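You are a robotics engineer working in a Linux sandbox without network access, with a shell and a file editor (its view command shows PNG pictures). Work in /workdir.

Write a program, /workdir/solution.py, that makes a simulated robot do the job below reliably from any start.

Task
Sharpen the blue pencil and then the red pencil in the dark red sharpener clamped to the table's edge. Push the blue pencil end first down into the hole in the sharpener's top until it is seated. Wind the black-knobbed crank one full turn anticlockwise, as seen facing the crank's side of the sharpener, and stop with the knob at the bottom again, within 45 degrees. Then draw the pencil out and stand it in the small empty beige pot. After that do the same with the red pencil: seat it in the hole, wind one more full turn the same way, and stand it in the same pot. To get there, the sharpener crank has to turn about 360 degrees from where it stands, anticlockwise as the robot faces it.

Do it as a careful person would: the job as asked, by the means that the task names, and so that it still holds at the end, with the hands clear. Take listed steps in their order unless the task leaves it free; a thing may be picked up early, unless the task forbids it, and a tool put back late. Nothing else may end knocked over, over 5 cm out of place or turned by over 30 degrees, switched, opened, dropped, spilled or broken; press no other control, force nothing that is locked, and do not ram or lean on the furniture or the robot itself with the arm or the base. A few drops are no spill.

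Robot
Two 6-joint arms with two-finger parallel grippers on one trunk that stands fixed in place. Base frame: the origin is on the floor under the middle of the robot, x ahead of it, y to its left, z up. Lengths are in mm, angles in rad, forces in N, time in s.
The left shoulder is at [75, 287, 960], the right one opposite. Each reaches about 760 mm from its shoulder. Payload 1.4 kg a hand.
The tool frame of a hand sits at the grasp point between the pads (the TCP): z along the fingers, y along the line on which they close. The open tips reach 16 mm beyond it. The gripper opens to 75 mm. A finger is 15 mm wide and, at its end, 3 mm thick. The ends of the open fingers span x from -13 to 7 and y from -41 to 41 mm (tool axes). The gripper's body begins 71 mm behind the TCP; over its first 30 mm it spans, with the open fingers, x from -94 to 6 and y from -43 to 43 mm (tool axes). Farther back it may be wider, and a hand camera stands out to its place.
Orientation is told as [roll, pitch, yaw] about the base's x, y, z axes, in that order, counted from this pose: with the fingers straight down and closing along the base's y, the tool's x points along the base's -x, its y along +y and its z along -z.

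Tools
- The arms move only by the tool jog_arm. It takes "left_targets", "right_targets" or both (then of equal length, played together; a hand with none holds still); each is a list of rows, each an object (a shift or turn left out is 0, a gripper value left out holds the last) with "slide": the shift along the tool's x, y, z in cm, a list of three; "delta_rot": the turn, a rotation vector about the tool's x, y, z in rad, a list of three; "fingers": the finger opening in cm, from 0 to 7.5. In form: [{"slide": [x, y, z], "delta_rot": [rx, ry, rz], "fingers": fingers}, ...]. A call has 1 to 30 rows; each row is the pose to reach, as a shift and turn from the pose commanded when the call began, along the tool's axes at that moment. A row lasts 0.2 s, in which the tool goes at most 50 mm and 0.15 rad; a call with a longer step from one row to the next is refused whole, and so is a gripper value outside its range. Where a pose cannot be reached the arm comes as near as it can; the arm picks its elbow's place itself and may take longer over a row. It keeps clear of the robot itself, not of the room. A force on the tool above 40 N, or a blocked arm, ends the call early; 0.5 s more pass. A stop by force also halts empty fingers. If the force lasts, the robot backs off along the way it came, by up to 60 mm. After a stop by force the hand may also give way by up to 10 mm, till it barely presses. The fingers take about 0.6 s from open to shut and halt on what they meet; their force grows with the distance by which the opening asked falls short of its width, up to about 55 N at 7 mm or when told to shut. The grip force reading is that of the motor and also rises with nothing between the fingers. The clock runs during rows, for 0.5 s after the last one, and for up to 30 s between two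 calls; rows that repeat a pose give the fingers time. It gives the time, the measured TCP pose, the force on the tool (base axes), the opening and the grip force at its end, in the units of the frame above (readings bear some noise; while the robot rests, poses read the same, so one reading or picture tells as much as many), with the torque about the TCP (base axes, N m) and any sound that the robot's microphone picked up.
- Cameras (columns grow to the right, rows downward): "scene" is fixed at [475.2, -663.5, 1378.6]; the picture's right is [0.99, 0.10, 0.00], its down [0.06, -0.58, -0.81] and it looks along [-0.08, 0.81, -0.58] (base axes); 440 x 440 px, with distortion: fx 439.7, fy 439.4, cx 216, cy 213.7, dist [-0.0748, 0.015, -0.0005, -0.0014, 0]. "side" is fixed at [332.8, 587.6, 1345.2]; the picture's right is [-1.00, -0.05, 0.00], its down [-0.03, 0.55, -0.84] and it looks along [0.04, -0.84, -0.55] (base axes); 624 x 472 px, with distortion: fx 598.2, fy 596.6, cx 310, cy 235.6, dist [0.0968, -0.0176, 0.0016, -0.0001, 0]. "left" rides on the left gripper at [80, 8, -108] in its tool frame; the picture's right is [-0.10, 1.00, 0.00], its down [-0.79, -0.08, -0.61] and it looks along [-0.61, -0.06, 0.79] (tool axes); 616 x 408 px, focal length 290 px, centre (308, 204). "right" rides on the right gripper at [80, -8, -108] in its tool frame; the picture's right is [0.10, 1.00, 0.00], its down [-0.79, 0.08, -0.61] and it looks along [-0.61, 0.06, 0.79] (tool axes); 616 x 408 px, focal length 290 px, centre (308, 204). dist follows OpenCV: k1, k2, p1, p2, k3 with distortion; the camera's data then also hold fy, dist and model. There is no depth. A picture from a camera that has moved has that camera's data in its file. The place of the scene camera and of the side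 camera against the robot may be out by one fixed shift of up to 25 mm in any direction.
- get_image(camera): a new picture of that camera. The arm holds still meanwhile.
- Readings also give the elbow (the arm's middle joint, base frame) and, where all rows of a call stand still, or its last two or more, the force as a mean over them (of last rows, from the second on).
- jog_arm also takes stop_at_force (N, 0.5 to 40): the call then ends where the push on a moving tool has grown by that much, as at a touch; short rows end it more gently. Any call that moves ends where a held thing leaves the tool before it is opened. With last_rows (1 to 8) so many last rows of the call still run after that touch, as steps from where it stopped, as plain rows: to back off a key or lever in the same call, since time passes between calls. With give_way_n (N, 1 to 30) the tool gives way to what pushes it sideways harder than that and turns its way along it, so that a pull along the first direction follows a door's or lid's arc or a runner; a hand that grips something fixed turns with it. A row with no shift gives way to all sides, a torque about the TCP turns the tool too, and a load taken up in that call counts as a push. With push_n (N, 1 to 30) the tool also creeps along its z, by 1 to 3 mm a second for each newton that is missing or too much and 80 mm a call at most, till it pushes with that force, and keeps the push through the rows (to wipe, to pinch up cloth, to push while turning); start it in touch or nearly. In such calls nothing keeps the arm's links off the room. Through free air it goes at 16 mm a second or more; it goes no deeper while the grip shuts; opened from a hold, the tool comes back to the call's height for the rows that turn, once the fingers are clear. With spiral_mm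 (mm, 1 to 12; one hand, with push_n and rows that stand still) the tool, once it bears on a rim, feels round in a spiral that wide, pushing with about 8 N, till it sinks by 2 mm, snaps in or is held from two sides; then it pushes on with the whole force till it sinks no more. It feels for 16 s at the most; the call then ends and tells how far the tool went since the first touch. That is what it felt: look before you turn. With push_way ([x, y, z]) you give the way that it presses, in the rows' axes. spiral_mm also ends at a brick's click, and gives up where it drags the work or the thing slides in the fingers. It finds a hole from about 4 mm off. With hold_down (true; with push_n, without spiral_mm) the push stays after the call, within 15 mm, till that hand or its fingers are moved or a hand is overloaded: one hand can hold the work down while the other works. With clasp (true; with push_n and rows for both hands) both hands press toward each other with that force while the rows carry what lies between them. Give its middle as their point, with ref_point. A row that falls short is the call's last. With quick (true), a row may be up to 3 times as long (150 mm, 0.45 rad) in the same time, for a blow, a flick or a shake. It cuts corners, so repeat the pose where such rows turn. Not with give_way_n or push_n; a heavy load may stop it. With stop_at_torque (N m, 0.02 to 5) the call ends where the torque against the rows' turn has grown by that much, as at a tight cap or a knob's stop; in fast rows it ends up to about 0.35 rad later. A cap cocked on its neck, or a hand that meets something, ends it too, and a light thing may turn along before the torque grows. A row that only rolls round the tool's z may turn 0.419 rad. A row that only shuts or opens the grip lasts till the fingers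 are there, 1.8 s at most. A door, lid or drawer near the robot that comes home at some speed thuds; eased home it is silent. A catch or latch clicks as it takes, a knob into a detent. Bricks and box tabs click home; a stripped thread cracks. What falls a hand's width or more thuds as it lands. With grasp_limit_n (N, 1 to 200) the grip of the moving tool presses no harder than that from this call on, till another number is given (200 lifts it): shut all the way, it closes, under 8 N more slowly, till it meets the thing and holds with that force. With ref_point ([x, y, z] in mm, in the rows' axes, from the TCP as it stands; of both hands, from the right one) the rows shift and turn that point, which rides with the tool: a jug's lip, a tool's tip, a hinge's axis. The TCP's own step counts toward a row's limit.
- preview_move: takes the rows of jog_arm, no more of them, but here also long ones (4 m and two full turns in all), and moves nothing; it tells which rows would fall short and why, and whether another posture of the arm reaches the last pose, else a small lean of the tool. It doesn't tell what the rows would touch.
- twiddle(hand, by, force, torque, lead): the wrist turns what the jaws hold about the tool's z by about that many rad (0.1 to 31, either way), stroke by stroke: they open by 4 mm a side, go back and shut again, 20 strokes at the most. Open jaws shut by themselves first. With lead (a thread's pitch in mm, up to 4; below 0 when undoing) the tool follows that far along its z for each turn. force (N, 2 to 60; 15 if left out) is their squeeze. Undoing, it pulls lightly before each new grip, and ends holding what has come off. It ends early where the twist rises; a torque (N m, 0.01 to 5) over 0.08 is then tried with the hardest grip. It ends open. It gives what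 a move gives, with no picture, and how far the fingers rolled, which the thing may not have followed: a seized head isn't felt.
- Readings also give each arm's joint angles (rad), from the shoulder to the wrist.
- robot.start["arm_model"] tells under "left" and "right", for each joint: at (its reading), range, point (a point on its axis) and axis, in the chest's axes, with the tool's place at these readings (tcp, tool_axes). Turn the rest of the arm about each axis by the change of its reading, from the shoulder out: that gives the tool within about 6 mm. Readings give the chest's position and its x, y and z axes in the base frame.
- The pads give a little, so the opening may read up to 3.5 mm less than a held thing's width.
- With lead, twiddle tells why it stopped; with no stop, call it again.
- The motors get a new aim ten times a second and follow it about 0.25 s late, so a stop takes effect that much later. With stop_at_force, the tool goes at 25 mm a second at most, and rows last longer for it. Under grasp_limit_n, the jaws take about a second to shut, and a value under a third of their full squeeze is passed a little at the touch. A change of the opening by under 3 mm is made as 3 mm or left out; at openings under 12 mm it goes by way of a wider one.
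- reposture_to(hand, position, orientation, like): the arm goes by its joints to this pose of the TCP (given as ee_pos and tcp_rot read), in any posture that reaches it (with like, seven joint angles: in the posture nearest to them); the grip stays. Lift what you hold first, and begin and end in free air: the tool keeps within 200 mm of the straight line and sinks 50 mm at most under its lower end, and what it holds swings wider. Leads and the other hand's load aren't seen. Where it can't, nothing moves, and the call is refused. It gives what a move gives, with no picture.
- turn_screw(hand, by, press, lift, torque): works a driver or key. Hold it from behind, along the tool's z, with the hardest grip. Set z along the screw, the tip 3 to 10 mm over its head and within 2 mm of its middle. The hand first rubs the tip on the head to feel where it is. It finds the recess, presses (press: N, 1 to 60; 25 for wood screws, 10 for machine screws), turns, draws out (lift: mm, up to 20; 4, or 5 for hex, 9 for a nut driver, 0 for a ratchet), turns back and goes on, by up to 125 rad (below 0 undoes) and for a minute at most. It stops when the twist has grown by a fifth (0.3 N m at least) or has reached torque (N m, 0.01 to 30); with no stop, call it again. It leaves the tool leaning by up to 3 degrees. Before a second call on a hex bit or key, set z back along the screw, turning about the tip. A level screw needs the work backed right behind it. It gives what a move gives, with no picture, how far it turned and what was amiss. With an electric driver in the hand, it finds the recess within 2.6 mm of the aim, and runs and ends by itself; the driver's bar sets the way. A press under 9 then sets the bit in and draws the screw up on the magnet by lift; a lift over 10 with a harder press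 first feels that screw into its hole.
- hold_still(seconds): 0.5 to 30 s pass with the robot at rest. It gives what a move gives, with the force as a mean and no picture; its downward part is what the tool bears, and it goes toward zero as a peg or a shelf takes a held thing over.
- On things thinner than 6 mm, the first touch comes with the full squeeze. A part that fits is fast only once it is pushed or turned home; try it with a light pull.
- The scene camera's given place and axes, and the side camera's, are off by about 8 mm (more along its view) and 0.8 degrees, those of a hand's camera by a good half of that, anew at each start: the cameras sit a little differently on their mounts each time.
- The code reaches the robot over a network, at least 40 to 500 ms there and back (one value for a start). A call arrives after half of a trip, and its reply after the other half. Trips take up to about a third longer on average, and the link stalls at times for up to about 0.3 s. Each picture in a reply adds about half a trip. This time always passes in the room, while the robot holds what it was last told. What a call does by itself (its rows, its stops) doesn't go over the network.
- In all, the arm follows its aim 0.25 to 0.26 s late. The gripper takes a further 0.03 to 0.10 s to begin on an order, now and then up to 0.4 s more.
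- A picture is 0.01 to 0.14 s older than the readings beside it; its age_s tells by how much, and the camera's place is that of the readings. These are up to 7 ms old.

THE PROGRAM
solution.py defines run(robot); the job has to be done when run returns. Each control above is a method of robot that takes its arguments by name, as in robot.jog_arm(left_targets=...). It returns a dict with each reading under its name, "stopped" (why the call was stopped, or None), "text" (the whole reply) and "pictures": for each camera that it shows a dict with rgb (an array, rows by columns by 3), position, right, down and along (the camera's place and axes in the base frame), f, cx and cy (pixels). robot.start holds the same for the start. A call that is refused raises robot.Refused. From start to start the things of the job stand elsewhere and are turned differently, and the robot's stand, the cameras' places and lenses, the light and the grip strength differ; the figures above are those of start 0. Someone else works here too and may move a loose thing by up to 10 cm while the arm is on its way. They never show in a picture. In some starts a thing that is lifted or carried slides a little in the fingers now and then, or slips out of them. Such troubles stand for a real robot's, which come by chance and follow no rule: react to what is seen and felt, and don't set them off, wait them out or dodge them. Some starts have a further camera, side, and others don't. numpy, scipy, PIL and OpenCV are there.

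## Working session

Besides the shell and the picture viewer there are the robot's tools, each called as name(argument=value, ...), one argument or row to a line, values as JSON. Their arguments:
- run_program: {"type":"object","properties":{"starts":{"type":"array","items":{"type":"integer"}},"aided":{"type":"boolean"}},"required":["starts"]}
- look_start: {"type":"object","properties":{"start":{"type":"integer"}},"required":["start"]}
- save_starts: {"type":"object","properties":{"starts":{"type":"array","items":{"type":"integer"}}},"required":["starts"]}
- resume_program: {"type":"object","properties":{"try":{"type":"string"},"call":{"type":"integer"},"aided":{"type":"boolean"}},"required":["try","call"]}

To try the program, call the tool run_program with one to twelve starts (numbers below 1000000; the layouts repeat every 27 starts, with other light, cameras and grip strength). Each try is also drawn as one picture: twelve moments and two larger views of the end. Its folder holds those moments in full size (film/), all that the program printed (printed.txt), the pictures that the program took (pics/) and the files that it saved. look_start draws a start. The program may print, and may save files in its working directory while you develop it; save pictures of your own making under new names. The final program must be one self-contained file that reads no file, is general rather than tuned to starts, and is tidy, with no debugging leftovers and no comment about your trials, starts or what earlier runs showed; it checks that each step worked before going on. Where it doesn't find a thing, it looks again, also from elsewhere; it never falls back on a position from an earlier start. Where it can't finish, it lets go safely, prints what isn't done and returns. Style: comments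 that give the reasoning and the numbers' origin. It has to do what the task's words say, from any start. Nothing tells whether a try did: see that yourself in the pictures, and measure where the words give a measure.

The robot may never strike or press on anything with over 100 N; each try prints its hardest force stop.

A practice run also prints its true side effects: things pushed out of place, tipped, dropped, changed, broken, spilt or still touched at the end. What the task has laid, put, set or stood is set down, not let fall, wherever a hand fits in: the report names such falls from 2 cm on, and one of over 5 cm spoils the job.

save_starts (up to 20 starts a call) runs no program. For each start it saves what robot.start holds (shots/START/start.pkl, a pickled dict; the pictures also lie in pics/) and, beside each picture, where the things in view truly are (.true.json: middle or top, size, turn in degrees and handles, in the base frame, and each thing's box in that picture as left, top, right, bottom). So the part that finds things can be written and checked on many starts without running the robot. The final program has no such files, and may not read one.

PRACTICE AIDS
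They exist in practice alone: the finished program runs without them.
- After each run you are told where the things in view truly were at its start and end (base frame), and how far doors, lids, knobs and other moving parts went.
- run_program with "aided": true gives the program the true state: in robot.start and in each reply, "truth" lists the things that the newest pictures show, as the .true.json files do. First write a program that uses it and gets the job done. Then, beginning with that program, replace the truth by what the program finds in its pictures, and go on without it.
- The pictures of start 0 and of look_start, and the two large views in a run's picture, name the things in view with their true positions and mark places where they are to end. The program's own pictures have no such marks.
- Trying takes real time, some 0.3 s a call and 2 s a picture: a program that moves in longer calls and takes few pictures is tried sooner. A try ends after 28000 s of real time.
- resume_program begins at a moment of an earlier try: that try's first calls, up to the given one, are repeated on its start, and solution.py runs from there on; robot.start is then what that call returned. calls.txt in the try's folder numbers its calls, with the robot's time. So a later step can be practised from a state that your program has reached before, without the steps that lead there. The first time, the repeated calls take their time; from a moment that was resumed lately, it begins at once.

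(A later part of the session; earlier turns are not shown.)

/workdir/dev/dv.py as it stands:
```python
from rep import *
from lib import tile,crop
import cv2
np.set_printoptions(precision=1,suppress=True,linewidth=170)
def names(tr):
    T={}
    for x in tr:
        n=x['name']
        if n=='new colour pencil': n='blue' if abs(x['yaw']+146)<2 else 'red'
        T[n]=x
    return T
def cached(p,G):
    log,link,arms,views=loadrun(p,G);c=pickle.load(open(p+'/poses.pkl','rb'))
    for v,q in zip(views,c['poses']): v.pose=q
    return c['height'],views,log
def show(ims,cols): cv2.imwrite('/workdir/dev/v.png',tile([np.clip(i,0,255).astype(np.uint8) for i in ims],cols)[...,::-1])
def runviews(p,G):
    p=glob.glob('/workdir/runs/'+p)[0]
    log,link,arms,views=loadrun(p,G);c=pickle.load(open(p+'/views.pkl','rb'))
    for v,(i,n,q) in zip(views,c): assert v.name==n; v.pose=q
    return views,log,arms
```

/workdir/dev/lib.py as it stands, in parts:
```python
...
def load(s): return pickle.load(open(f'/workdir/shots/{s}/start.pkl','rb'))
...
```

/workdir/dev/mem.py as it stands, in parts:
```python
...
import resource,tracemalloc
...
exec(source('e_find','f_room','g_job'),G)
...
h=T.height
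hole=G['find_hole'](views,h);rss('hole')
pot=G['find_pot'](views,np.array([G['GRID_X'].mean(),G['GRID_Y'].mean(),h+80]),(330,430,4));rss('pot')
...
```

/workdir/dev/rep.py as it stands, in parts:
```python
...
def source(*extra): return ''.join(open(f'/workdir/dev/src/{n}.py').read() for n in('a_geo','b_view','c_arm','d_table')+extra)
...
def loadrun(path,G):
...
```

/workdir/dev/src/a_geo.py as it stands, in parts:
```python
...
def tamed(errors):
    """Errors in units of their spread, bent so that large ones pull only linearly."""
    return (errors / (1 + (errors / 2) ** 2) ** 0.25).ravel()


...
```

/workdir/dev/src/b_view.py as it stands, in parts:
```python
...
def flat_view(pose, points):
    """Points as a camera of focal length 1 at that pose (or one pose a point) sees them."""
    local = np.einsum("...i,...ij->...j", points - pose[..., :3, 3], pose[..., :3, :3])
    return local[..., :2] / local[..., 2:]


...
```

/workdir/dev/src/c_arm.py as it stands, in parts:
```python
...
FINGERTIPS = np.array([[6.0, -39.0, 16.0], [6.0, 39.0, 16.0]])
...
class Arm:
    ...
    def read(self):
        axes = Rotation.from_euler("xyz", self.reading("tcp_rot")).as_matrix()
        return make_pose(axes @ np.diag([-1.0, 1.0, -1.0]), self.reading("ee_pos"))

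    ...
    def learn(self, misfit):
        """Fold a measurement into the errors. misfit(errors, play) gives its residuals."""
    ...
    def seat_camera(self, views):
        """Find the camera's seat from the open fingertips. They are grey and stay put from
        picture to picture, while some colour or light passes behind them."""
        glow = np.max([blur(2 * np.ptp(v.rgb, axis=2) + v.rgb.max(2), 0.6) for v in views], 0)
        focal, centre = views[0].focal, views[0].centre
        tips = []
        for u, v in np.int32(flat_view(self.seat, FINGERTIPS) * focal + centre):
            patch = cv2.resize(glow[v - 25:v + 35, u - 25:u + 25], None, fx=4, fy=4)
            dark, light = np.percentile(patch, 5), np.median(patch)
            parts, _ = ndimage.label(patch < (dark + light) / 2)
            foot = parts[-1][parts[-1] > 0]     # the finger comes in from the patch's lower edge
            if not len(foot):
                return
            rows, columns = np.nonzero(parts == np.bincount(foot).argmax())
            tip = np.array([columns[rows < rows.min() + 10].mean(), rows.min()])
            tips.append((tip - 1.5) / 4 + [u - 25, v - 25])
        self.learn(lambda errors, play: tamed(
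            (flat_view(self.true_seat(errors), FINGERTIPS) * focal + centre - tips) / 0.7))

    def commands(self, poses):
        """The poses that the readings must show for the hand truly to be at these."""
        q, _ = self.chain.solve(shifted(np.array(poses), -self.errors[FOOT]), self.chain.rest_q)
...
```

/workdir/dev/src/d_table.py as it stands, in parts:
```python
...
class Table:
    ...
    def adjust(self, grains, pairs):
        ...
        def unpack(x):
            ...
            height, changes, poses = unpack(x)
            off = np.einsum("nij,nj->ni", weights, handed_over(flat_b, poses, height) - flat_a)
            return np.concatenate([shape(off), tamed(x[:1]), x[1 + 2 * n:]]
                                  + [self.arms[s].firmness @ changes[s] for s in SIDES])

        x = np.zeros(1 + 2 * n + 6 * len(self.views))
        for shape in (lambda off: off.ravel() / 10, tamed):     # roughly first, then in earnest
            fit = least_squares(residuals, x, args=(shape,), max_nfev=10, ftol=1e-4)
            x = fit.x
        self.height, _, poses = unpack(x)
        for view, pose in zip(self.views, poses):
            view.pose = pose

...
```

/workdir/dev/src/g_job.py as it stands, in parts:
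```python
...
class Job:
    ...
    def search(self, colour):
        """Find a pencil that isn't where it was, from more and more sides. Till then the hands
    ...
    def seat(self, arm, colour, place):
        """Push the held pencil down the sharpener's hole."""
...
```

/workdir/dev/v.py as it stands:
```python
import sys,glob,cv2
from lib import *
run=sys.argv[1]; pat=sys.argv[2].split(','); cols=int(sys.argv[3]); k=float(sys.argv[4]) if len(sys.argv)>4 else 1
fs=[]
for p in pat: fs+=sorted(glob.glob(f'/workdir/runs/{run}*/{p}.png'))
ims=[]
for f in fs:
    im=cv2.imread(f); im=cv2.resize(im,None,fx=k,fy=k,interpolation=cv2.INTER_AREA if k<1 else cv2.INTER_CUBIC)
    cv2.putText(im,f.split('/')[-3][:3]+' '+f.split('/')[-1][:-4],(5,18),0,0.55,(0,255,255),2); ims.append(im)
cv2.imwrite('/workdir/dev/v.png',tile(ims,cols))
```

```bash
cd /workdir/dev; awk '$1>=296' ../runs/013_start51/notes.txt | cut -c1-190 | head -120
```

```text
296 watch left -15.0 -40.0 1.00 36
296 travel left tries 0 lack 0.00 ends 46.5 69.7 length 157.7
300       shown [-15.0 129.0] 145.0
300    pencil red -15.5 {left0:[0.1 0.4] left1:[0.3 0.3] scene2:[0.6 1.0] side3:[0.2 -0.1]}
300 held [13.0 2.5 8.9 12.9 1.1 9.1] tip [470.4 -146.2 856.0] top [-13.0 16.8 173.7]
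300    est-truth [-1.7 -5.7 -3.0] tilt 7 z [857.0 1032.0]
300    pot votes [0.3 0.4 0.4 0.4]
300 watch left -45.0 -60.0 1.00 27
300 travel left tries 0 lack 0.00 ends 69.6 42.1 length 120.3
304       shown [2.0 144.0] 143.0
304    pencil red -0.50 {left0:[0.1 0.4] left1:[0.3 0.3] left2:[0.1 0.0] scene3:[0.7 1.2] side4:[0.2 -0.1]}
304 held [0.2 0.1 0.5 0.2 0.1 0.5] tip [470.5 -146.3 855.3] top [-13.0 16.7 173.7]
304    est-truth [-1.6 -5.8 -3.7] tilt 7 z [857.0 1031.0]
304    pot votes [0.3 0.4 0.3 0.4 0.4]
304 watch left 15.0 -40.0 1.00 36
304 travel left tries 0 lack 0.00 ends 47.3 69.6 length 118.8
308       shown [2.0 145.0] 144.0
308    pencil red -0.50 {left0:[0.1 0.5] left1:[0.3 0.4] left2:[0.1 0.1] left3:[0.0 -0.1] scene4:[0.8 1.2] side5:[0.2 -0.2]}
308 held [0.3 0.1 0.5 0.3 0.1 0.4] tip [470.5 -146.3 854.8] top [-13.0 16.6 173.7]
308    est-truth [-1.6 -5.9 -4.2] tilt 7 z [857.0 1031.0]
308    pot votes [0.3 0.4 0.3 0.4 0.4 0.4]
308 TROUBLE the red pencil was not seen over its place
309 leave 1.00 [[477.0 -146.4 755.9] [-0.1 0.1 1.0] 40.0]
309 travel left tries 0 lack 0.00 ends 85.6 109.4 length 271.6
310 travel right tries 0 lack 0.00 ends 45.0 35.5 length 11.5
311 watch left -70.0 -70.0 1.00 23
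311 travel left tries 0 lack 0.00 ends 112.9 46.1 length 264.1
313 watch left -15.0 -60.0 1.00 27
313 travel left tries 0 lack 0.00 ends 48.9 43.9 length 44.7
317       shown [5.0 142.0] 138.0
317    pencil red -0.50 {left0:[0.0 0.4] left1:[0.0 0.1] scene2:[0.1 0.7] side3:[-0.0 0.1]}
317 held [0.8 -3.2 -0.1 0.9 -1.7 -0.1] tip [476.8 -148.2 874.1] top [-16.7 18.1 173.3]
317    est-truth [-1.1 -6.0 -4.1] tilt 8 z [876.0 1051.0]
317    pot votes [0.3 0.3 0.4 0.4]
317 watch left -45.0 -60.0 1.00 27
317 travel left tries 0 lack 0.00 ends 42.9 43.9 length 4.8
321       shown [5.0 143.0] 139.0
321    pencil red -0.50 {left0:[0.1 0.4] left1:[0.0 0.0] left2:[0.0 0.1] scene3:[0.2 0.8] side4:[-0.0 0.0]}
321 held [0.3 0.1 0.4 0.2 0.1 0.5] tip [476.8 -148.1 873.5] top [-16.6 18.2 173.3]
321    est-truth [-1.1 -6.9 -4.7] tilt 8 z [876.0 1050.0]
321    pot votes [0.3 0.3 0.3 0.4 0.4]
321 watch left 15.0 -40.0 1.00 36
321 travel left tries 0 lack 0.00 ends 42.8 77.8 length 126.2
325       shown [6.0 146.0] 141.0
325    pencil red -0.50 {left0:[0.0 0.4] left1:[-0.1 0.0] left2:[-0.1 0.1] left3:[0.3 0.0] scene4:[0.3 0.8] side5:[0.2 0.0]}
325 held [0.1 0.7 0.7 0.3 0.2 0.4] tip [476.7 -147.5 872.6] top [-16.6 17.6 173.3]
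325    est-truth [-1.2 -6.6 -5.6] tilt 8 z [876.0 1050.0]
325    pot votes [0.3 0.3 0.3 0.4 0.4 0.4]
325 TROUBLE the red pencil was not seen over its place
326 leave 1.00 [[474.1 -153.5 755.9] [-0.1 0.0 1.0] 60.0]
326 travel left tries 0 lack 0.00 ends 84.1 109.2 length 272.3
327 travel right tries 0 lack 0.00 ends 38.4 36.7 length 57.6
328 watch left -50.0 -40.0 1.00 35
328 travel left tries 0 lack 0.00 ends 113.7 48.1 length 309.8
330 watch left 5.0 -40.0 1.00 35
330 travel left tries 0 lack 0.00 ends 48.2 48.1 length 8.0
334       shown [6.0 189.0] 172.0
334    pencil red 5.5 {left0:[0.0 0.1] left1:[0.1 0.3] scene2:[0.1 0.8] side3:[0.0 0.3]}
334 held [-4.3 1.1 -3.5 -3.8 -1.0 -4.0] tip [472.5 -152.3 877.6] top [-21.7 -1.0 173.6]
334    est-truth [-1.9 -5.7 -0.4] tilt 8 z [875.0 1050.0]
334    pot votes [0.4 0.4 0.4 0.4]
334 watch left -25.0 -20.0 0.68 44
334 travel left tries 0 lack 0.00 ends 48.4 39.8 length 123.1
338       shown [0.0 181.0] 169.0
338    pencil red -0.50 {left0:[-0.1 -0.2] left1:[-0.1 -0.0] left2:[0.3 0.8] scene3:[0.1 1.0] side4:[0.2 0.5]}
338 held [0.2 0.3 0.5 -0.0 0.3 0.7] tip [472.5 -152.0 877.3] top [-21.6 -0.7 173.7]
338    est-truth [-1.9 -5.3 -0.7] tilt 8 z [875.0 1050.0]
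338    pot votes [0.4 0.4 0.4 0.4 0.4]
338 watch left 35.0 -40.0 1.00 35
338 travel left tries 0 lack 0.00 ends 40.2 48.2 length 122.2
342       shown [0.0 182.0] 173.0
342    pencil red -0.50 {left0:[-0.1 -0.1] left1:[-0.1 0.1] left2:[0.3 1.0] left3:[-0.0 -0.3] scene4:[0.1 0.9] side5:[0.3 0.5]}
342 held [0.3 -0.2 0.4 0.4 -0.1 0.3] tip [472.7 -152.1 876.9] top [-21.7 -0.8 173.6]
342    est-truth [-1.8 -5.4 -1.1] tilt 8 z [875.0 1050.0]
342    pot votes [0.4 0.4 0.4 0.4 0.4 0.4]
342 TROUBLE the red pencil was not seen over its place
343 leave 1.00 [[477.0 -160.6 755.9] [-0.1 -0.1 1.0] 70.0]
343 travel left tries 0 lack 0.00 ends 50.1 109.0 length 310.9
344 travel right tries 0 lack 0.00 ends 42.0 33.4 length 39.5
345 watch left -40.0 -40.0 1.00 35
345 travel left tries 0 lack 0.00 ends 112.0 74.7 length 309.4
347 watch left 15.0 -30.0 1.00 40
347 travel left tries 0 lack 0.00 ends 74.8 58.9 length 93.7
351       shown [2.0 187.0] 175.0
351    pencil red 1.50 {left0:[0.1 0.1] left1:[-0.0 0.1] scene2:[0.2 0.2] side3:[0.1 0.2]}
351 held [-1.2 -2.2 -0.9 -1.0 -0.3 -1.1] tip [479.0 -162.0 878.5] top [-20.3 -15.4 173.1]
351    est-truth [-1.7 -6.6 -0.8] tilt 9 z [877.0 1052.0]
351    pot votes [0.4 0.4 0.4 0.4]
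351 watch left -15.0 -20.0 0.92 43
351 travel left tries 0 lack 0.00 ends 61.2 56.1 length 89.1
355       shown [1.0 185.0] 175.0
355    pencil red 0.50 {left0:[-0.1 -0.1] left1:[-0.2 -0.1] left2:[0.4 0.3] scene3:[0.1 0.2] side4:[0.2 0.3]}
355 held [-0.4 0.1 -0.3 -0.4 0.1 -0.3] tip [479.2 -161.9 879.2] top [-20.3 -15.5 173.1]
355    est-truth [-2.6 -6.6 -1.1] tilt 9 z [877.0 1052.0]
355    pot votes [0.4 0.4 0.4 0.4 0.4]
355 pot [0.0 0.0 0.0]
357    down 88.0 [0.4 -0.2 -0.5] lag 4.8 [0.3 0.1 1.7] 6.2
358    down 78.0 [0.3 -0.3 -0.4] lag 4.4 [0.2 0.9 2.0] 6.2
359    down 66.0 [0.8 0.6 0.6] lag 5.2 [2.7 0.2 2.4] 6.2
360    down 50 [1.4 -0.3 -0.6] lag 4.8 [0.7 0.4 1.5] 6.2
361    down 35 [1.5 -0.0 -0.2] lag 4.9 [-0.2 1.2 2.1] 6.2
365    pot votes [0.4 0.0 0.4 0.4]
365       shown [43.0 158.0] 116.0
365    pencil red -0.50 {left0:[0.3 0.1] right1:[-0.5 0.6] scene2:[0.5 0.1] side3:[-0.2 0.6]}
365 held [0.1 0.5 0.6 1.1 1.8 -0.4] tip [477.4 -160.6 788.4] top [-18.9 -17.0 173.1]
365    est-truth [-2.7 -6.0 -3.9] tilt 8 z [790.0 964.0]
366    down 20 [-1.0 -0.2 -0.6] lag 4.5 [-0.9 1.1 1.8] 6.2
367    down 10 [-0.5 -0.1 0.6] lag 5.4 [-0.6 0.4 1.5] 6.2
368    down 3 [0.5 -0.1 -0.3] lag 5.2 [-0.6 1.3 2.2] 6.2
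369    down -1 [0.2 0.4 -0.7] lag 4.7 [-1.9 -0.6 1.6] 6.2
370    down -1 [0.5 0.1 -1.3] lag 4.1 [0.4 0.2 0.8] 6.2
376       shown [76.0 179.0] 92.0
376    pencil red 4.5 {left0:[0.2 0.2] right1:[0.3 0.2] scene2:[-0.0 0.5] side3:[0.2 0.4]}
376       shown [72.0 175.0] 91.0
376    pencil red 0.50 {left0:[0.0 0.3] right1:[0.3 0.2] scene2:[-0.4 0.9] side3:[0.3 0.4]}
376 standing [-2.2 -2.2 -69.0] [-17.4 -18.3] [-38.8 -41.0 97.6]
376    est-truth [-4.0 -7.0 1.4] tilt 17 z [756.0 925.0]
376 travel left tries 0 lack 0.00 ends 63.9 107.9 length 379.7
377 travel right tries 0 lack 0.00 ends 10.4 125.0 length 182.5
383    pot votes [0.0 0.4 0.4 0.4]
```

```bash
cd /workdir/dev; cat > scale.py <<'EOF'
import glob,re,pickle,numpy as np,sys
np.set_printoptions(precision=1,suppress=True,linewidth=200)
for d in sorted(glob.glob('/workdir/runs/01[0-9]*')):
    try: t=open(d+'/notes.txt').read();log=pickle.load(open(d+'/log.pkl','rb'))
    except Exception: continue
    m=re.search(r'survey (\S+) \[(.*?)\] \[(.*?)\] \[(.*?)\]',t)
    if not m or not log[0][2].get('truth'): continue
    h=float(m[1]);hole,knob,pot=[np.array(m[i].split(),float) for i in(2,3,4)]
    T={x['name']:x for x in log[0][2]['truth']}
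    H=np.array(T['sharpener hole']['top']);P=np.array(T['brush pot']['centre'])
    a,b=(pot-hole)[:2],(P-H)[:2]
    pv=re.findall(r'pot votes \[(.*?)\]',t)
    print(d[14:],'h %.1f'%h,'holeH %.1f'%(hole[2]-h),'potH %.1f'%(pot[2]-h),'off',hole[:2]-H[:2],'scale %.3f'%(np.linalg.norm(a)/np.linalg.norm(b)),'rot %.1f'%np.degrees(np.arctan2(*a[::-1])-np.arctan2(*b[::-1])),'knob',knob,'side' in log[0][2]['pictures'],'|',pv[0])
EOF
python3 scale.py
python3 - <<'EOF'
import pickle
log=pickle.load(open('/workdir/runs/013_start51/log.pkl','rb'))
last=0
for i,(n,kw,r) in enumerate(log[:75]):
    for x in r.get('truth') or []:
        if x['name']=='sharpener crank' and abs(x['now']-last)>0.5: print(i,n,x['now'],r.get('left_ee_pos'),r.get('right_ee_pos'));last=x['now']
EOF
```

```text
010_start30 h 749.2 holeH 99.4 potH 78.8 off [8.3 2.2] scale 1.005 rot 0.1 knob [-65.5   0.  -76.5] True | 0.7 0.7 0.4 0.7 0.7 0.7 0.6 -0.1
010_start31 h 746.6 holeH 100.3 potH 80.0 off [-9.8  1.3] scale 1.002 rot 0.2 knob [-66.   0. -77.] True | 0.6 -0.0 0.0 0.6 0.6 0.1 0.1 0.6
010_start32 h 747.3 holeH 99.7 potH 78.8 off [1.4 7.3] scale 1.003 rot 0.8 knob [-66.   -1.  -76.5] True | 0.7 0.7 0.1 0.7 0.2 0.7 0.6 0.0
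010_start34 h 749.2 holeH 99.7 potH 79.2 off [ 9.9 -1.5] scale 1.001 rot -0.4 knob [-65.5   0.  -77. ] True | 0.7 0.7 0.6 0.7 0.7 0.7 0.7 0.8
010_start35 h 747.5 holeH 100.0 potH 79.2 off [-6.2  3.2] scale 1.001 rot 0.1 knob [-66.5  -0.5 -76.5] True | 0.7 0.4 0.1 0.7 0.7 0.7 0.2 0.7
010_start36 h 749.6 holeH 99.7 potH 78.8 off [-4.4 -2.4] scale 0.999 rot -0.0 knob [-65.5   0.  -77. ] True | 0.6 0.7 -0.0 0.6 0.7 0.7 0.7 0.7
010_start37 h 750.7 holeH 99.7 potH 78.0 off [11.  -9.6] scale 0.997 rot -1.9 knob [-65.5   2.5 -76.5] True | 0.7 0.7 -0.0 0.7 0.3 0.2 0.6 0.7
011_start28 h 750.2 holeH 99.7 potH 79.6 off [ 0.9 -3.7] scale 0.999 rot 0.1 knob [-65.   -0.5 -77.5] True | 0.6 0.7 0.1 0.7 0.7 0.7 0.7 0.7
011_start31 h 746.3 holeH 100.3 potH 79.2 off [-10.1   3.6] scale 1.001 rot 0.3 knob [-65.5  -0.5 -77. ] True | 0.6 -0.0 0.0 0.6 0.6 0.1 0.1 0.6
011_start32 h 747.4 holeH 99.4 potH 79.2 off [1. 6.] scale 0.999 rot 0.5 knob [-65.5  -0.5 -76.5] True | 0.7 0.7 0.1 0.7 0.3 0.7 0.6 0.0
011_start48 h 749.0 holeH 100.0 potH 80.0 off [-4.3  3.2] scale 0.998 rot 0.5 knob [-65.5  -0.5 -77. ] True | 0.7 0.1 -0.0 0.7 0.6 0.2 0.2 0.7
012_start38 h 749.8 holeH 100.0 potH 80.0 off [ 4.  -1.5] scale 0.998 rot -0.3 knob [-66.   0. -77.] True | 0.6 0.8 0.0 0.4 -0.1 0.8 0.6 0.7
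012_start39 h 747.6 holeH 99.7 potH 79.2 off [6.7 1.2] scale 1.000 rot -0.3 knob [-66.    0.5 -76.5] True | 0.7 0.7 0.0 0.7 0.7 0.7 0.6 0.8
012_start40 h 749.9 holeH 99.4 potH 79.2 off [5.5 1.4] scale 0.995 rot 0.2 knob [-65.5   0.  -76.5] True | 0.7 0.7 0.7 0.7 0.7 0.7 0.7 0.0
012_start41 h 744.8 holeH 100.6 potH 80.0 off [-9.  -0.1] scale 1.008 rot -0.2 knob [-66.    0.5 -77.5] True | 0.6 0.7 0.1 0.6 0.6 0.7 0.6 0.7
012_start42 h 749.8 holeH 99.4 potH 78.8 off [7.5 0.3] scale 0.998 rot -0.2 knob [-65.    0.5 -77. ] True | 0.6 0.7 -0.0 0.6 0.1 0.7 0.5 0.7
012_start43 h 750.8 holeH 99.7 potH 80.0 off [16.9  2.9] scale 0.999 rot 0.1 knob [-65.5  -0.5 -77. ] True | 0.6 0.6 0.0 0.7 0.4 0.5 0.6 0.8
012_start44 h 748.3 holeH 100.0 potH 79.2 off [-3.5 -5.6] scale 1.002 rot -0.7 knob [-65.   1. -77.] True | 0.6 0.7 -0.0 0.7 0.7 0.7 0.7 0.8
012_start45 h 748.9 holeH 99.7 potH 79.6 off [ 1.  -1.8] scale 1.002 rot -0.7 knob [-65.5   0.5 -76.5] True | 0.6 0.7 -0.0 0.6 0.7 0.7 0.7 0.0
013_start46 h 749.2 holeH 99.7 potH 79.2 off [-1.   6.5] scale 0.999 rot 1.0 knob [-66.   -1.5 -76.5] True | 0.6 0.7 0.4 0.7 0.7 0.7 0.6 0.0
013_start47 h 749.7 holeH 99.7 potH 79.2 off [2.3 1.8] scale 0.998 rot 0.3 knob [-66.   -0.5 -76.5] True | 0.7 0.6 0.2 0.7 0.7 0.7 0.5 0.7
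013_start49 h 748.8 holeH 99.7 potH 80.0 off [ 4.7 -4.5] scale 1.002 rot -0.7 knob [-65.5   0.5 -77. ] True | 0.7 0.7 0.7 0.7 0.7 0.7 0.6 0.7
013_start50 h 748.1 holeH 100.0 potH 79.2 off [-5.1 -1.8] scale 1.009 rot -0.4 knob [-66.    0.5 -77. ] True | 0.6 0.6 0.2 0.6 0.7 0.7 0.7 0.7
013_start51 h 747.9 holeH 103.9 potH 82.0 off [-7.4  3.9] scale 1.040 rot -0.9 knob [-69.    1.5 -79.5] True | 0.5 0.5 0.2 0.4 0.4 0.4 0.4 0.0
013_start52 h 747.8 holeH 100.0 potH 80.0 off [ 3.6 -4.2] scale 1.004 rot -1.1 knob [-65.5   0.5 -77. ] True | 0.6 0.6 0.6 0.7 0.6 0.6 0.6 0.7
013_start53 h 748.2 holeH 99.7 potH 79.2 off [ 7.  -3.7] scale 1.006 rot -0.6 knob [-65.   0. -77.] True | 0.6 0.6 0.6 0.6 0.6 0.6 0.3 0.7
66 jog_arm -6.0 [391.0, 24.6, 785.2] [381.3, -269.2, 1012.7]
74 jog_arm -15.4 [396.3, 26.1, 787.0] [381.0, -269.2, 1012.7]
```

```bash
cd /workdir; for d in $(ls shots | sort -n); do echo -n "$d:$(ls shots/$d/pics 2>/dev/null | grep -c 'side.png') "; done; echo; ls shots/0 shots/0/pics; cd dev; cat > ba_dbg.py <<'EOF'
from rep import *
G={'note':lambda*a:None,'note_view':lambda*a:None,'note_truth':lambda*a:None}
src=source('e_find','f_room','g_job')
src=src.replace("            x = fit.x\n","            x = fit.x; print('nfev',fit.nfev,'status',fit.status,'cost',fit.cost,'n',len(fit.fun),'h',x[0])\n")
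src=src.replace("        self.height, _, poses = unpack(x)\n","        self.height, _, poses = unpack(x); print(x[1:19],x[19:37],x[37:].reshape(-1,6),sep='\\n'); print({k:len(v) for k,v in pairs.items()})\n")
exec(src,G)
np.set_printoptions(precision=1,suppress=True,linewidth=200)
p=glob.glob('/workdir/runs/'+sys.argv[1])[0]
log=pickle.load(open(p+'/log.pkl','rb'))[:10]
pickle.dump(log,open('/tmp/x/log.pkl','wb'))
log,link,arms,views=loadrun('/tmp/x',G)
views=views[:len(log[0][2]['pictures'])+4]
for s in arms: arms[s].seat_camera([v for v in views if v.name==s]);print(s,arms[s].errors[9:12],arms[s].errors[12:15]*1000)
T=G['Table'](views,arms)
h=T.height
hole=G['find_hole'](views,h);print(h,hole-[0,0,h])
EOF
python3 ba_dbg.py 013_start51;python3 ba_dbg.py 013_start52
```

```text
0:1 1:1 2:1 3:1 4:1 5:1 6:1 7:1 8:1 9:1 10:1 11:1 12:1 13:1 14:1 15:1 16:1 17:1 18:1 19:1 20:1 21:1 22:1 23:1 24:1 25:1 26:1 27:1 28:1 29:1 30:1 31:1 32:1 33:1 34:1 35:1 36:1 37:1 38:1 39:1 
shots/0:
pics
start.pkl

shots/0/pics:
000_left.json
000_left.png
000_left.true.json
000_right.json
000_right.png
000_right.true.json
000_scene.json
000_scene.png
000_scene.true.json
000_side.json
000_side.png
000_side.true.json
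left [  1.2  -4.6 -11.4] [ 1.   0.3 -2.6]
right [-3.6 -3.8  5.9] [ 0.7 -0.6 -2.5]
nfev 6 status 2 cost 28.74408941387776 n 3231 h -0.9360921883302814
nfev 5 status 2 cost 739.6396947733698 n 3231 h -0.5130098964947302
[ 0.4  0.3  1.2  0.2 -0.2  0.2 -0.6 -0.2  0.  -0.  -0.1  0.6 -0.2  0.   0.4 -1.  -0.  -1.7]
[-1.3 -1.6 -0.2  3.1 -0.6  0.6  0.2 -0.3 -0.1  0.2  0.1 -0.   0.7 -1.  -0.4  1.   0.   1.5]
[[-1.3 -1.7 -2.2 -0.2  1.9  0.7]
 [ 0.6 -1.6 -0.1  0.4 -1.   0.6]
 [-0.8 -1.   1.7 -0.7  1.5  0. ]
 [ 0.4 -0.5 -2.2  0.1  1.   0.3]
 [ 0.5  2.6 -2.8 -0.8  0.2 -0.2]
 [-1.6 -0.3  1.   0.6  0.  -0.8]
 [ 0.5 -1.5  1.3  1.5 -1.7  0.2]
 [ 0.6  1.4 -1.  -0.6  0.9  0.2]]
{(0, 1): 100, (0, 2): 66, (0, 3): 125, (0, 4): 74, (0, 5): 32, (0, 6): 122, (0, 7): 63, (1, 2): 152, (1, 3): 186, (1, 4): 116, (1, 5): 151, (1, 6): 116, (1, 7): 36, (2, 3): 111, (2, 4): 191, (2, 5): 71, (2, 6): 143, (3, 4): 123, (3, 5): 58, (3, 6): 141, (3, 7): 30, (4, 5): 107, (4, 6): 169, (4, 7): 24, (5, 6): 68, (5, 7): 65, (6, 7): 46}
747.947960414021 [472.6  28.9 103.9]
left [-1.3 -3.   9.5] [ 0.4 -0.3  1.2]
right [-1.7  0.3  4.6] [ 0.   0.2 -4.2]
nfev 5 status 2 cost 10.034196459627466 n 2751 h -0.38245981047789407
nfev 4 status 2 cost 540.457187869594 n 2751 h -0.5386422301708724
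[ 0.9 -0.1 -0.2 -0.4  0.4 -0.1  0.1 -0.3  0.3 -0.  -0.   0.  -0.1  0.3  0.1 -0.5 -0.1 -0.2]
[ 0.   0.  -0.2  0.5  0.9  0.   0.3 -0.   0.3  0.1  0.1 -0.   0.5 -0.3 -0.1  0.5  0.1  0.3]
[[-0.4 -0.3 -0.7  0.7  0.6  0.3]
 [-1.   0.1 -0.3 -0.4 -0.1  0.2]
 [-0.2 -0.3  0.3 -0.4  0.4  0.1]
 [-0.1 -0.4 -0.3 -0.2  0.7  0.4]
 [ 0.8  0.1 -0.2  0.7 -0.1  0.2]
 [-0.1 -0.4  0.2  0.4  0.3 -0.4]
 [-0.2  0.2 -0.1 -0.4 -0.2 -0.4]
 [ 1.1  0.2  0.  -0.  -0.   0.2]]
{(0, 1): 55, (0, 2): 78, (0, 3): 44, (0, 4): 44, (0, 5): 34, (0, 6): 98, (1, 2): 210, (1, 3): 127, (1, 4): 76, (1, 5): 157, (1, 6): 85, (1, 7): 29, (2, 3): 107, (2, 4): 144, (2, 5): 67, (2, 6): 103, (3, 4): 84, (3, 5): 136, (3, 6): 98, (3, 7): 29, (4, 5): 97, (4, 6): 99, (5, 6): 51, (5, 7): 85, (6, 7): 42}
747.8454310793165 [483.6  20.8 100. ]
```

```bash
cd /workdir/dev; cat > ba_dbg2.py <<'EOF'
from rep import *
G={'note':lambda*a:None,'note_view':lambda*a:None,'note_truth':lambda*a:None}
src=source('e_find','f_room','g_job')
src=src.replace("            x = fit.x\n","            x = fit.x; print('nfev',fit.nfev,'status',fit.status,'cost',fit.cost,'n',len(fit.fun),'h',x[0],'prior',0.5*np.sum(fit.fun[2*len(first):]**2))\n")
src=src.replace("        self.height, _, poses = unpack(x)\n","        self.height, _, poses = unpack(x); print(x[1:19],x[19:37],x[37:].reshape(-1,6),sep='\\n')\n")
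for a in sys.argv[2:]:
    o,n=a.split('=>');assert o in src,o;src=src.replace(o,n)
exec(src,G)
np.set_printoptions(precision=1,suppress=True,linewidth=200)
p=glob.glob('/workdir/runs/'+sys.argv[1])[0]
log=pickle.load(open(p+'/log.pkl','rb'))[:10]
pickle.dump(log,open('/tmp/x/log.pkl','wb'))
log,link,arms,views=loadrun('/tmp/x',G)
views=views[:len(log[0][2]['pictures'])+4]
for v in views:
    if v.q is not None: print(v.name,v.i,v.focal,v.lag*1000,log[v.i][2]['pictures'][v.name].get('age_s'))
for s in arms: arms[s].seat_camera([v for v in views if v.name==s]);print(s,arms[s].errors[9:12],arms[s].errors[12:15]*1000)
T=G['Table'](views,arms)
h=T.height
hole=G['find_hole'](views,h);print(h,hole-[0,0,h])
EOF
python3 ba_dbg2.py 013_start51 "PLAY_SPREAD = 0.004=>PLAY_SPREAD = 0.012" ; python3 v.py 013_start51 "pics/00[0-9]_*" 3 0.7
```

```text
right 0 [289.5 289.5] [0. 0. 0. 0. 0. 0.] 0.113
left 0 [289.5 289.5] [0. 0. 0. 0. 0. 0.] 0.112
left 3 [289.5 289.5] [-1.3  7.6 -0.4 -0.6 -4.4 -7.9] 0.11
right 4 [289.5 289.5] [  7.1   3.1  13.8 -14.   -0.6  -1.1] 0.126
left 7 [289.5 289.5] [-1.6 11.1 -7.8  2.8 -3.3 -5.6] 0.124
right 8 [289.5 289.5] [-4.2  8.8 -1.1  1.6  9.5  3.5] 0.11
left [  1.2  -4.6 -11.4] [ 1.   0.3 -2.6]
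right [-3.6 -3.8  5.9] [ 0.7 -0.6 -2.5]
nfev 6 status 2 cost 21.043970344980046 n 3231 h -0.7148603038889894 prior 9.293112781841058
nfev 5 status 2 cost 699.6891985055813 n 3231 h -0.7157606533781012 prior 29.923568550725715
[ 0.4  0.1  1.1 -0.8 -0.3  0.2 -0.2  0.9  0.1 -0.1  0.1  0.2  0.7  0.5  0.3 -0.8 -0.1 -1. ]
[-0.9 -0.3 -0.2  2.6 -0.5  0.6  0.  -0.3  0.2  0.1  0.2  0.   1.5 -0.7 -0.2  0.8  0.1  1. ]
[[-1.1 -1.6 -1.7 -0.2  1.7  0.6]
 [-0.  -0.7  0.1  0.3 -0.3  0.3]
 [-0.7 -0.5  1.7 -1.2  0.7 -0.6]
 [ 0.3 -0.4 -1.9  0.1  0.9  0.2]
 [ 0.2  1.8 -2.2  0.4  0.1 -0.2]
 [-0.9 -0.4  0.7  0.1 -0.3 -0.4]
 [ 0.8 -1.2  1.4  0.5 -0.9  0.7]
 [ 0.1  0.8 -1.   0.6  0.4  0.2]]
747.1369573864876 [473.6  28.8 103. ]
```

View /workdir/dev/v.png

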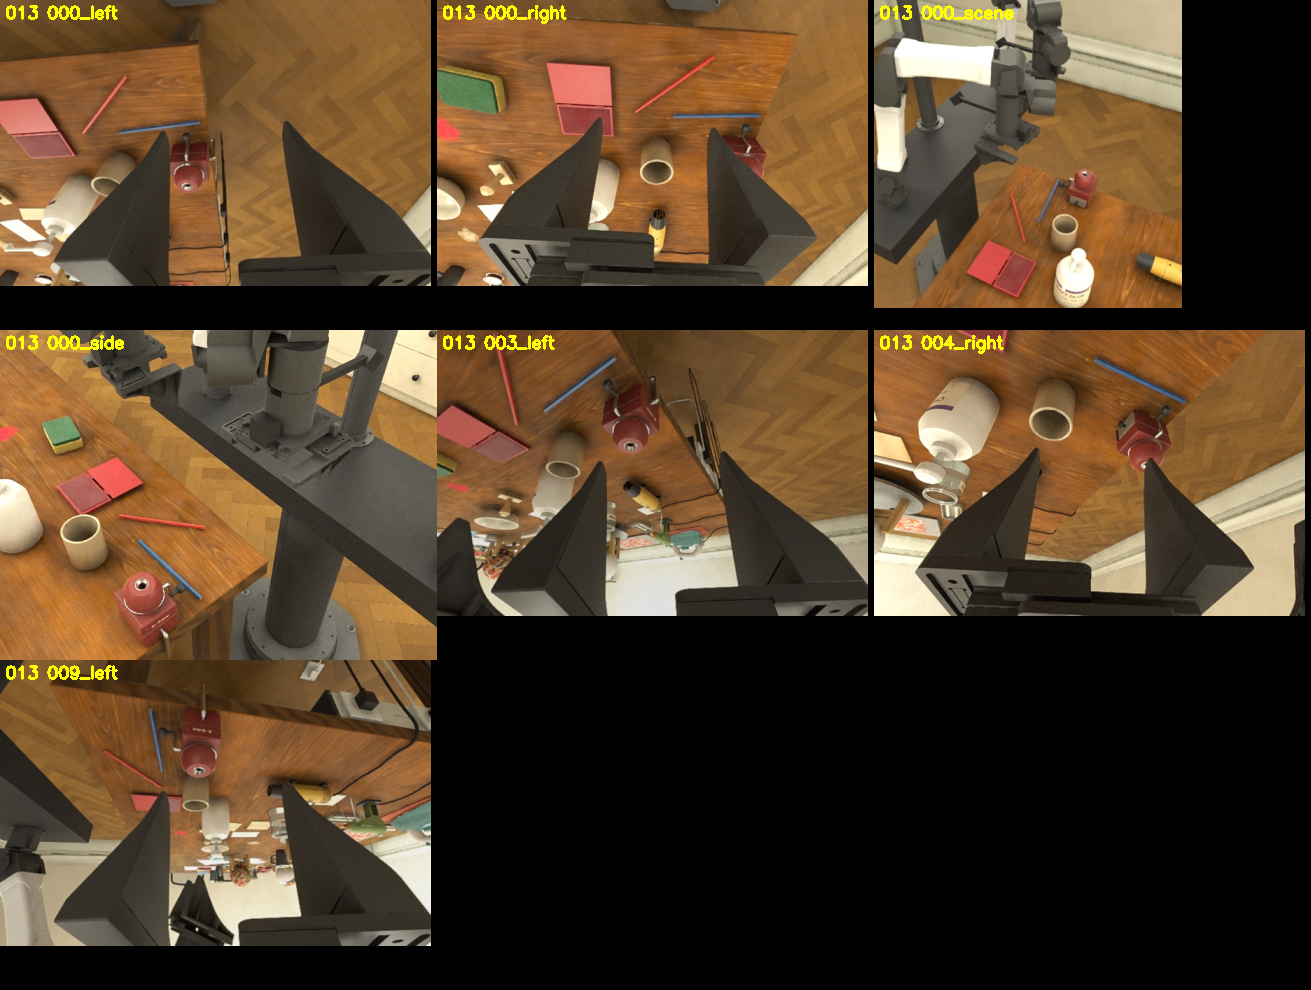

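```bash
cd /workdir/dev; cat > seat_dbg.py <<'EOF'
from dv import *
G={'note':lambda*a:None,'note_view':lambda*a:None,'note_truth':lambda*a:None}
src=source('e_find','f_room','g_job')
src=src.replace("            tips.append((tip - 1.5) / 4 + [u - 25, v - 25])\n","            tips.append((tip - 1.5) / 4 + [u - 25, v - 25]); im=np.dstack([patch]*3).clip(0,255).astype(np.uint8).copy(); cv2.circle(im,tuple(int(t) for t in tip),3,(255,0,0),-1); IMS.append(im)\n")
src=src.replace("        self.learn(lambda errors, play: tamed(\n            (flat_view(self.true_seat","        print(self.side,np.ravel(tips),'pred',np.ravel(flat_view(self.seat, FINGERTIPS) * focal + centre),'seat',self.seat[:3,3],end=' ')\n        self.learn(lambda errors, play: tamed(\n            (flat_view(self.true_seat")
exec(src,G);G['IMS']=[]
for r in sys.argv[1:]:
  for p in sorted(glob.glob('/workdir/runs/'+r)):
    log=pickle.load(open(p+'/log.pkl','rb'))[:10]
    pickle.dump(log,open('/tmp/x/log.pkl','wb'))
    log,link,arms,views=loadrun('/tmp/x',G)
    views=views[:len(log[0][2]['pictures'])+4]
    for s in arms: print(p[-2:],end=' ');arms[s].seat_camera([v for v in views if v.name==s]);print(arms[s].errors[9:12])
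show(G['IMS'],8)
EOF
python3 seat_dbg.py "013_start5*"
```

```text
50 left [228.8 171.6 388.6 157.4] pred [227.5 174.9 384.2 161.7] seat [  79.6    8.4 -108.1] [-1.3  1.5  2.8]
50 right [206.1 161.1 373.5 177.6] pred [228.4 160.  385.7 173.4] seat [  78.7   -7.8 -108.1] [ 7.7 -2.3  8.1]
51 left [232.6 187.1 376.7 176.1] pred [229.  176.8 384.8 163.9] seat [  81.1    8.3 -108. ] [  1.2  -4.6 -11.4]
51 right [231.5 167.6 394.7 182.1] pred [227.  161.4 383.7 175. ] seat [  79.8   -6.8 -108. ] [-3.6 -3.8  5.9]
52 left [224.2 180.4 392.2 166.1] pred [227.  175.6 383.6 162.4] seat [  79.8    9.1 -107.8] [-1.3 -3.   9.5]
52 right [228.6 157.9 391.4 172.6] pred [227.7 160.4 385.2 173.6] seat [  78.9   -7.1 -107.7] [-1.7  0.3  4.6]
53 left [237.2 180.1 404.9 165.6] pred [229.5 177.3 385.7 164.2] seat [  80.7    8.  -107.7] [-6.  -2.   9.4]
53 right [231.4 159.6 385.2 173.4] pred [227.6 163.1 383.8 176.3] seat [  80.6   -7.1 -108. ] [-1.3  1.8 -2.2]
```

View /workdir/dev/v.png

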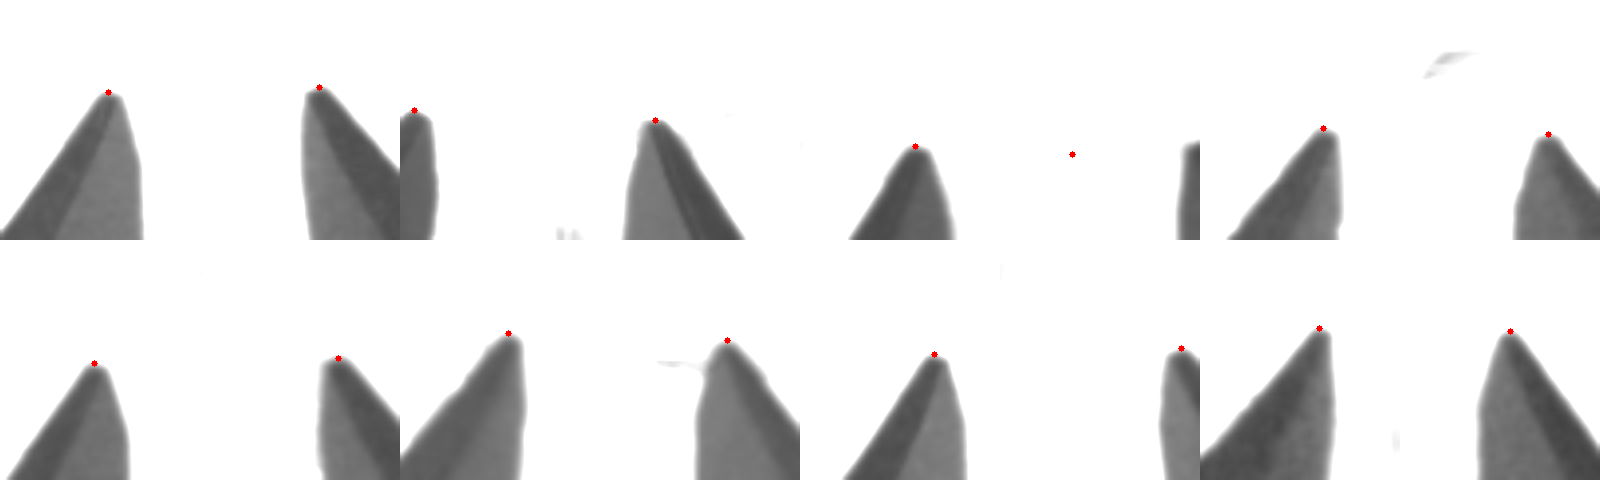

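```bash
cd /workdir/dev; python3 - <<'EOF'
p='src/c_arm.py';s=open(p).read()
old=s[s.index("        tips = []\n"):s.index("        self.learn(lambda errors, play: tamed(\n            (flat_view(self.true_seat")]
new='''        tips = []
        # 50 pixels to every side are 25 mm there, over three times the seat's spread.
        for corner in np.int32(flat_view(self.seat, FINGERTIPS) * focal + centre) - 50:
            patch = cv2.resize(glow[corner[1]:, corner[0]:][:120, :100], None, fx=4, fy=4)
            dark, light = np.percentile(patch[-40:], 5), np.median(patch)
            parts, _ = ndimage.label(patch < (dark + light) / 2)
            foot = parts[-1][parts[-1] > 0]     # the finger comes in from the patch's lower edge
            if not len(foot):
                return
            rows, columns = np.nonzero(parts == np.bincount(foot).argmax())
            tip = np.array([columns[rows < rows.min() + 10].mean(), rows.min()])
            # 15 pixels below its tip a finger is some 20 wide; anything else isn't one.
            if not 12 < np.sum(rows == rows.min() + 4 * 15) / 4 < 30:
                return
            tips.append((tip - 1.5) / 4 + corner)
'''
open(p,'w').write(s.replace(old,new))
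p='seat_dbg.py';s=open(p).read()
s=s.replace("tips.append((tip - 1.5) / 4 + [u - 25, v - 25])","tips.append((tip - 1.5) / 4 + corner)").replace("IMS.append(im)","IMS.append(im[::4,::4]); print(np.sum(rows == rows.min() + 4 * 15) / 4,end=' ')").replace("cv2.circle(im,tuple(int(t) for t in tip),3,","cv2.circle(im,tuple(int(t) for t in tip),8,").replace("show(G['IMS'],8)","show(G['IMS'],16)")
s=s.replace("np.ravel(tips),'pred',np.ravel(flat_view(self.seat, FINGERTIPS) * focal + centre),'seat',self.seat[:3,3]","np.ravel(tips-(flat_view(self.seat, FINGERTIPS) * focal + centre))")
s=s.replace("    log=pickle.load","    if not os.path.exists(p+'/log.pkl'): continue\n    log=pickle.load")
open(p,'w').write(s)
EOF
python3 seat_dbg.py "01[0-3]_*"; python3 ba_dbg.py 013_start51
```

```text
30 20.25 21.25 left [ 9.7  5.4 15.9  3.9] [-5.9 -2.8  5.1]
30 20.25 20.5 right [-3.3 -7.2 -2.2 -7.7] [1.3 3.4 0.8]
31 18.5 17.25 left [ 3.2  2.  -4.7  3.3] [ 0.4 -0.5 -7.5]
31 20.0 20.0 right [-1.3 -1.6 -3.4 -1.1] [ 1.2  0.9 -2. ]
32 18.75 18.5 left [10.9 13.   8.8 11.6] [-4.8 -5.7 -2.1]
32 19.5 19.0 right [-5.9  2.  -6.9  2.2] [ 3.1 -0.9 -1. ]
34 19.75 18.5 left [-1.3  1.9  2.8  1.8] [-0.3 -1.3  3.6]
34 19.0 21.25 right [ 0.2 -4.   7.9 -3.9] [-1.9  1.   6.7]
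35 21.25 20.5 left [-8.6 -0.5  5.9 -2.9] [ 0.7 -0.7 12. ]
35 19.75 20.75 right [ 1.8 -4.1 -0.4 -2.7] [-0.4  1.9 -1.8]
36 20.75 19.5 left [-4.2 -2.6  2.6 -2.3] [0.4 0.4 5.8]
36 17.75 20.0 right [-1.8  7.7 -2.4  7.8] [ 1.  -3.7 -0.6]
37 18.25 19.0 left [10.6 -1.7  2.3 -0.8] [-3.3  1.6 -8. ]
37 19.0 21.0 right [-4.  -0.4  3.9  0.1] [ 0.  -0.7  6.8]
28 19.25 20.0 left [ 5.7 -1.9  7.2 -3. ] [-3.1  1.   1.3]
28 16.75 21.25 right [13.1 -1.9  6.7 -2.4] [-4.9  1.7 -5.7]
31 18.5 16.75 left [ 3.1  1.7 -4.8  3.1] [ 0.4 -0.4 -7.5]
31 19.75 20.0 right [-1.3 -1.8 -3.4 -1.1] [ 1.1  1.  -1.9]
32 19.0 18.75 left [10.9 13.3  8.6 11.6] [-4.7 -5.8 -2.2]
32 19.5 19.0 right [-5.9  2.  -7.   2.2] [ 3.1 -0.9 -1.1]
48 19.5 18.25 left [ 3.  -0.  -3.8  1.3] [ 0.2  0.4 -6.4]
48 18.25 21.0 right [ 5.3 -0.1  4.4 -0.6] [-2.3  0.2 -0.7]
38 21.25 20.0 left [-6.4  7.4  5.4  6. ] [ 0.3 -4.3  9.9]
38 17.25 22.0 right [12.3  3.7 15.4  3.6] [-6.5 -2.1  3. ]
39 21.0 20.0 left [ -3.2  -8.3   5.2 -10.2] [-0.4  3.5  7.3]
39 18.0 20.25 right [ 6.3 -1.9  1.6 -2.1] [-1.9  1.5 -4.2]
40 19.75 18.5 left [-0.6  6.6 -4.8  5.8] [ 1.3 -2.6 -3.6]
40 20.0 20.5 right [-4.8  0.8  0.6  1.2] [ 1.  -1.   4.7]
41 22.0 20.0 left [-3.   1.8  5.7  0.6] [-0.6 -1.5  7.5]
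41 19.0 20.75 right [-3.   7.5 -3.2  8.2] [ 1.5 -3.7 -0.2]
42 22.5 19.5 left [-16.7   6.5  -4.8   3.9] [ 4.9 -3.4 10.5]
42 19.25 21.5 right [-4.9 -2.2  3.8 -0.9] [ 0.2 -0.1  7.5]
43 20.0 16.75 left [ -4.9   1.6 -11.5   2.6] [ 4.  -0.3 -5.9]
43 21.0 20.25 right [-21.6  -1.2 -11.8  -1.2] [ 7.6 -0.4  7.8]
44 21.25 19.75 left [-6.9  5.2  4.6  5.2] [ 0.6 -3.5  9.7]
44 18.75 20.5 right [-5.1  1.2 -0.4  2.8] [ 1.3 -1.4  4.2]
45 22.0 19.0 left [ -8.4  -9.6  -4.1 -10.8] [2.9 4.3 4. ]
45 21.25 19.75 right [-13.9  -2.8  -8.2  -3.2] [5.1 0.8 4.5]
46 20.25 19.5 left [-0.2 -4.6 -0.7 -4.2] [ 0.2  2.2 -0.5]
46 18.75 20.75 right [ 3.2 -6.9  5.5 -4.8] [-2.1  2.5  2.4]
47 19.25 20.0 left [ 4.8  3.8 11.5  3.8] [-3.8 -2.4  5.6]
47 20.75 19.25 right [-9.5  1.  -1.4  2.3] [ 2.5 -1.5  6.9]
49 19.75 20.0 left [ 9.7  7.4 12.9  6.9] [-5.3 -3.7  2.5]
49 19.25 21.5 right [ 3.9 -3.   1.5 -3.2] [-1.3  1.8 -2.1]
50 19.75 19.75 left [ 1.2 -3.3  4.3 -4.3] [-1.3  1.5  2.7]
50 22.0 19.75 right [-22.3   1.1 -12.2   4.2] [ 7.7 -2.3  8.2]
51 19.75 21.5 left [ 3.6 10.3 24.1  8.7] [-5.9 -6.  16.3]
51 18.75 21.75 right [ 4.6  6.2 11.   7.2] [-3.7 -3.8  5.9]
52 20.5 20.0 left [-2.8  4.8  8.5  3.4] [-1.3 -3.   9.5]
52 19.0 21.0 right [ 1.  -2.6  6.2 -1. ] [-1.7  0.3  4.7]
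53 19.25 21.0 left [ 7.7  2.9 19.2  1.4] [-6.  -2.   9.4]
53 17.75 20.0 right [ 3.8 -3.2  1.3 -2.9] [-1.2  1.8 -2.2]
left [-5.9 -6.  16.3] [ 0.8 -1.2  0.8]
right [-3.7 -3.8  5.9] [ 0.7 -0.6 -2.5]
nfev 6 status 2 cost 16.58784307194965 n 3231 h -0.4519826868672767
nfev 4 status 2 cost 684.1781844172515 n 3231 h -0.30007147852391974
[ 0.5 -0.2  0.5  0.3 -0.2  0.2 -0.2  0.4  0.3 -0.  -0.1 -0.  -1.   0.2  0.2 -0.9 -0.1 -0.3]
[-1.4  0.5  0.3  1.5 -0.4  0.6  0.   0.5  0.9  0.   0.2  0.   1.4 -0.2  0.   1.   0.1  0.3]
[[-1.1 -1.2  0.1 -0.2  1.8  0.7]
 [-0.   0.4 -0.1 -0.9 -0.5  0.1]
 [-0.5 -0.   0.2 -0.5  0.   0.4]
 [-0.  -0.3 -0.4  0.1  1.   0.3]
 [ 1.  -0.1 -0.3  0.4  0.3  0.3]
 [-1.4  0.2  0.2 -0.  -0.2 -0.7]
 [-0.4  0.1  0.2  0.1 -0.4 -0.6]
 [ 0.9 -0.5  0.1  1.2  0.6  0.6]]
{(0, 1): 100, (0, 2): 66, (0, 3): 125, (0, 4): 74, (0, 5): 32, (0, 6): 122, (0, 7): 63, (1, 2): 152, (1, 3): 186, (1, 4): 116, (1, 5): 151, (1, 6): 116, (1, 7): 36, (2, 3): 111, (2, 4): 191, (2, 5): 71, (2, 6): 143, (3, 4): 123, (3, 5): 58, (3, 6): 141, (3, 7): 30, (4, 5): 107, (4, 6): 169, (4, 7): 24, (5, 6): 68, (5, 7): 65, (6, 7): 46}
748.7997140859043 [471.6  21.7  99.4]
```

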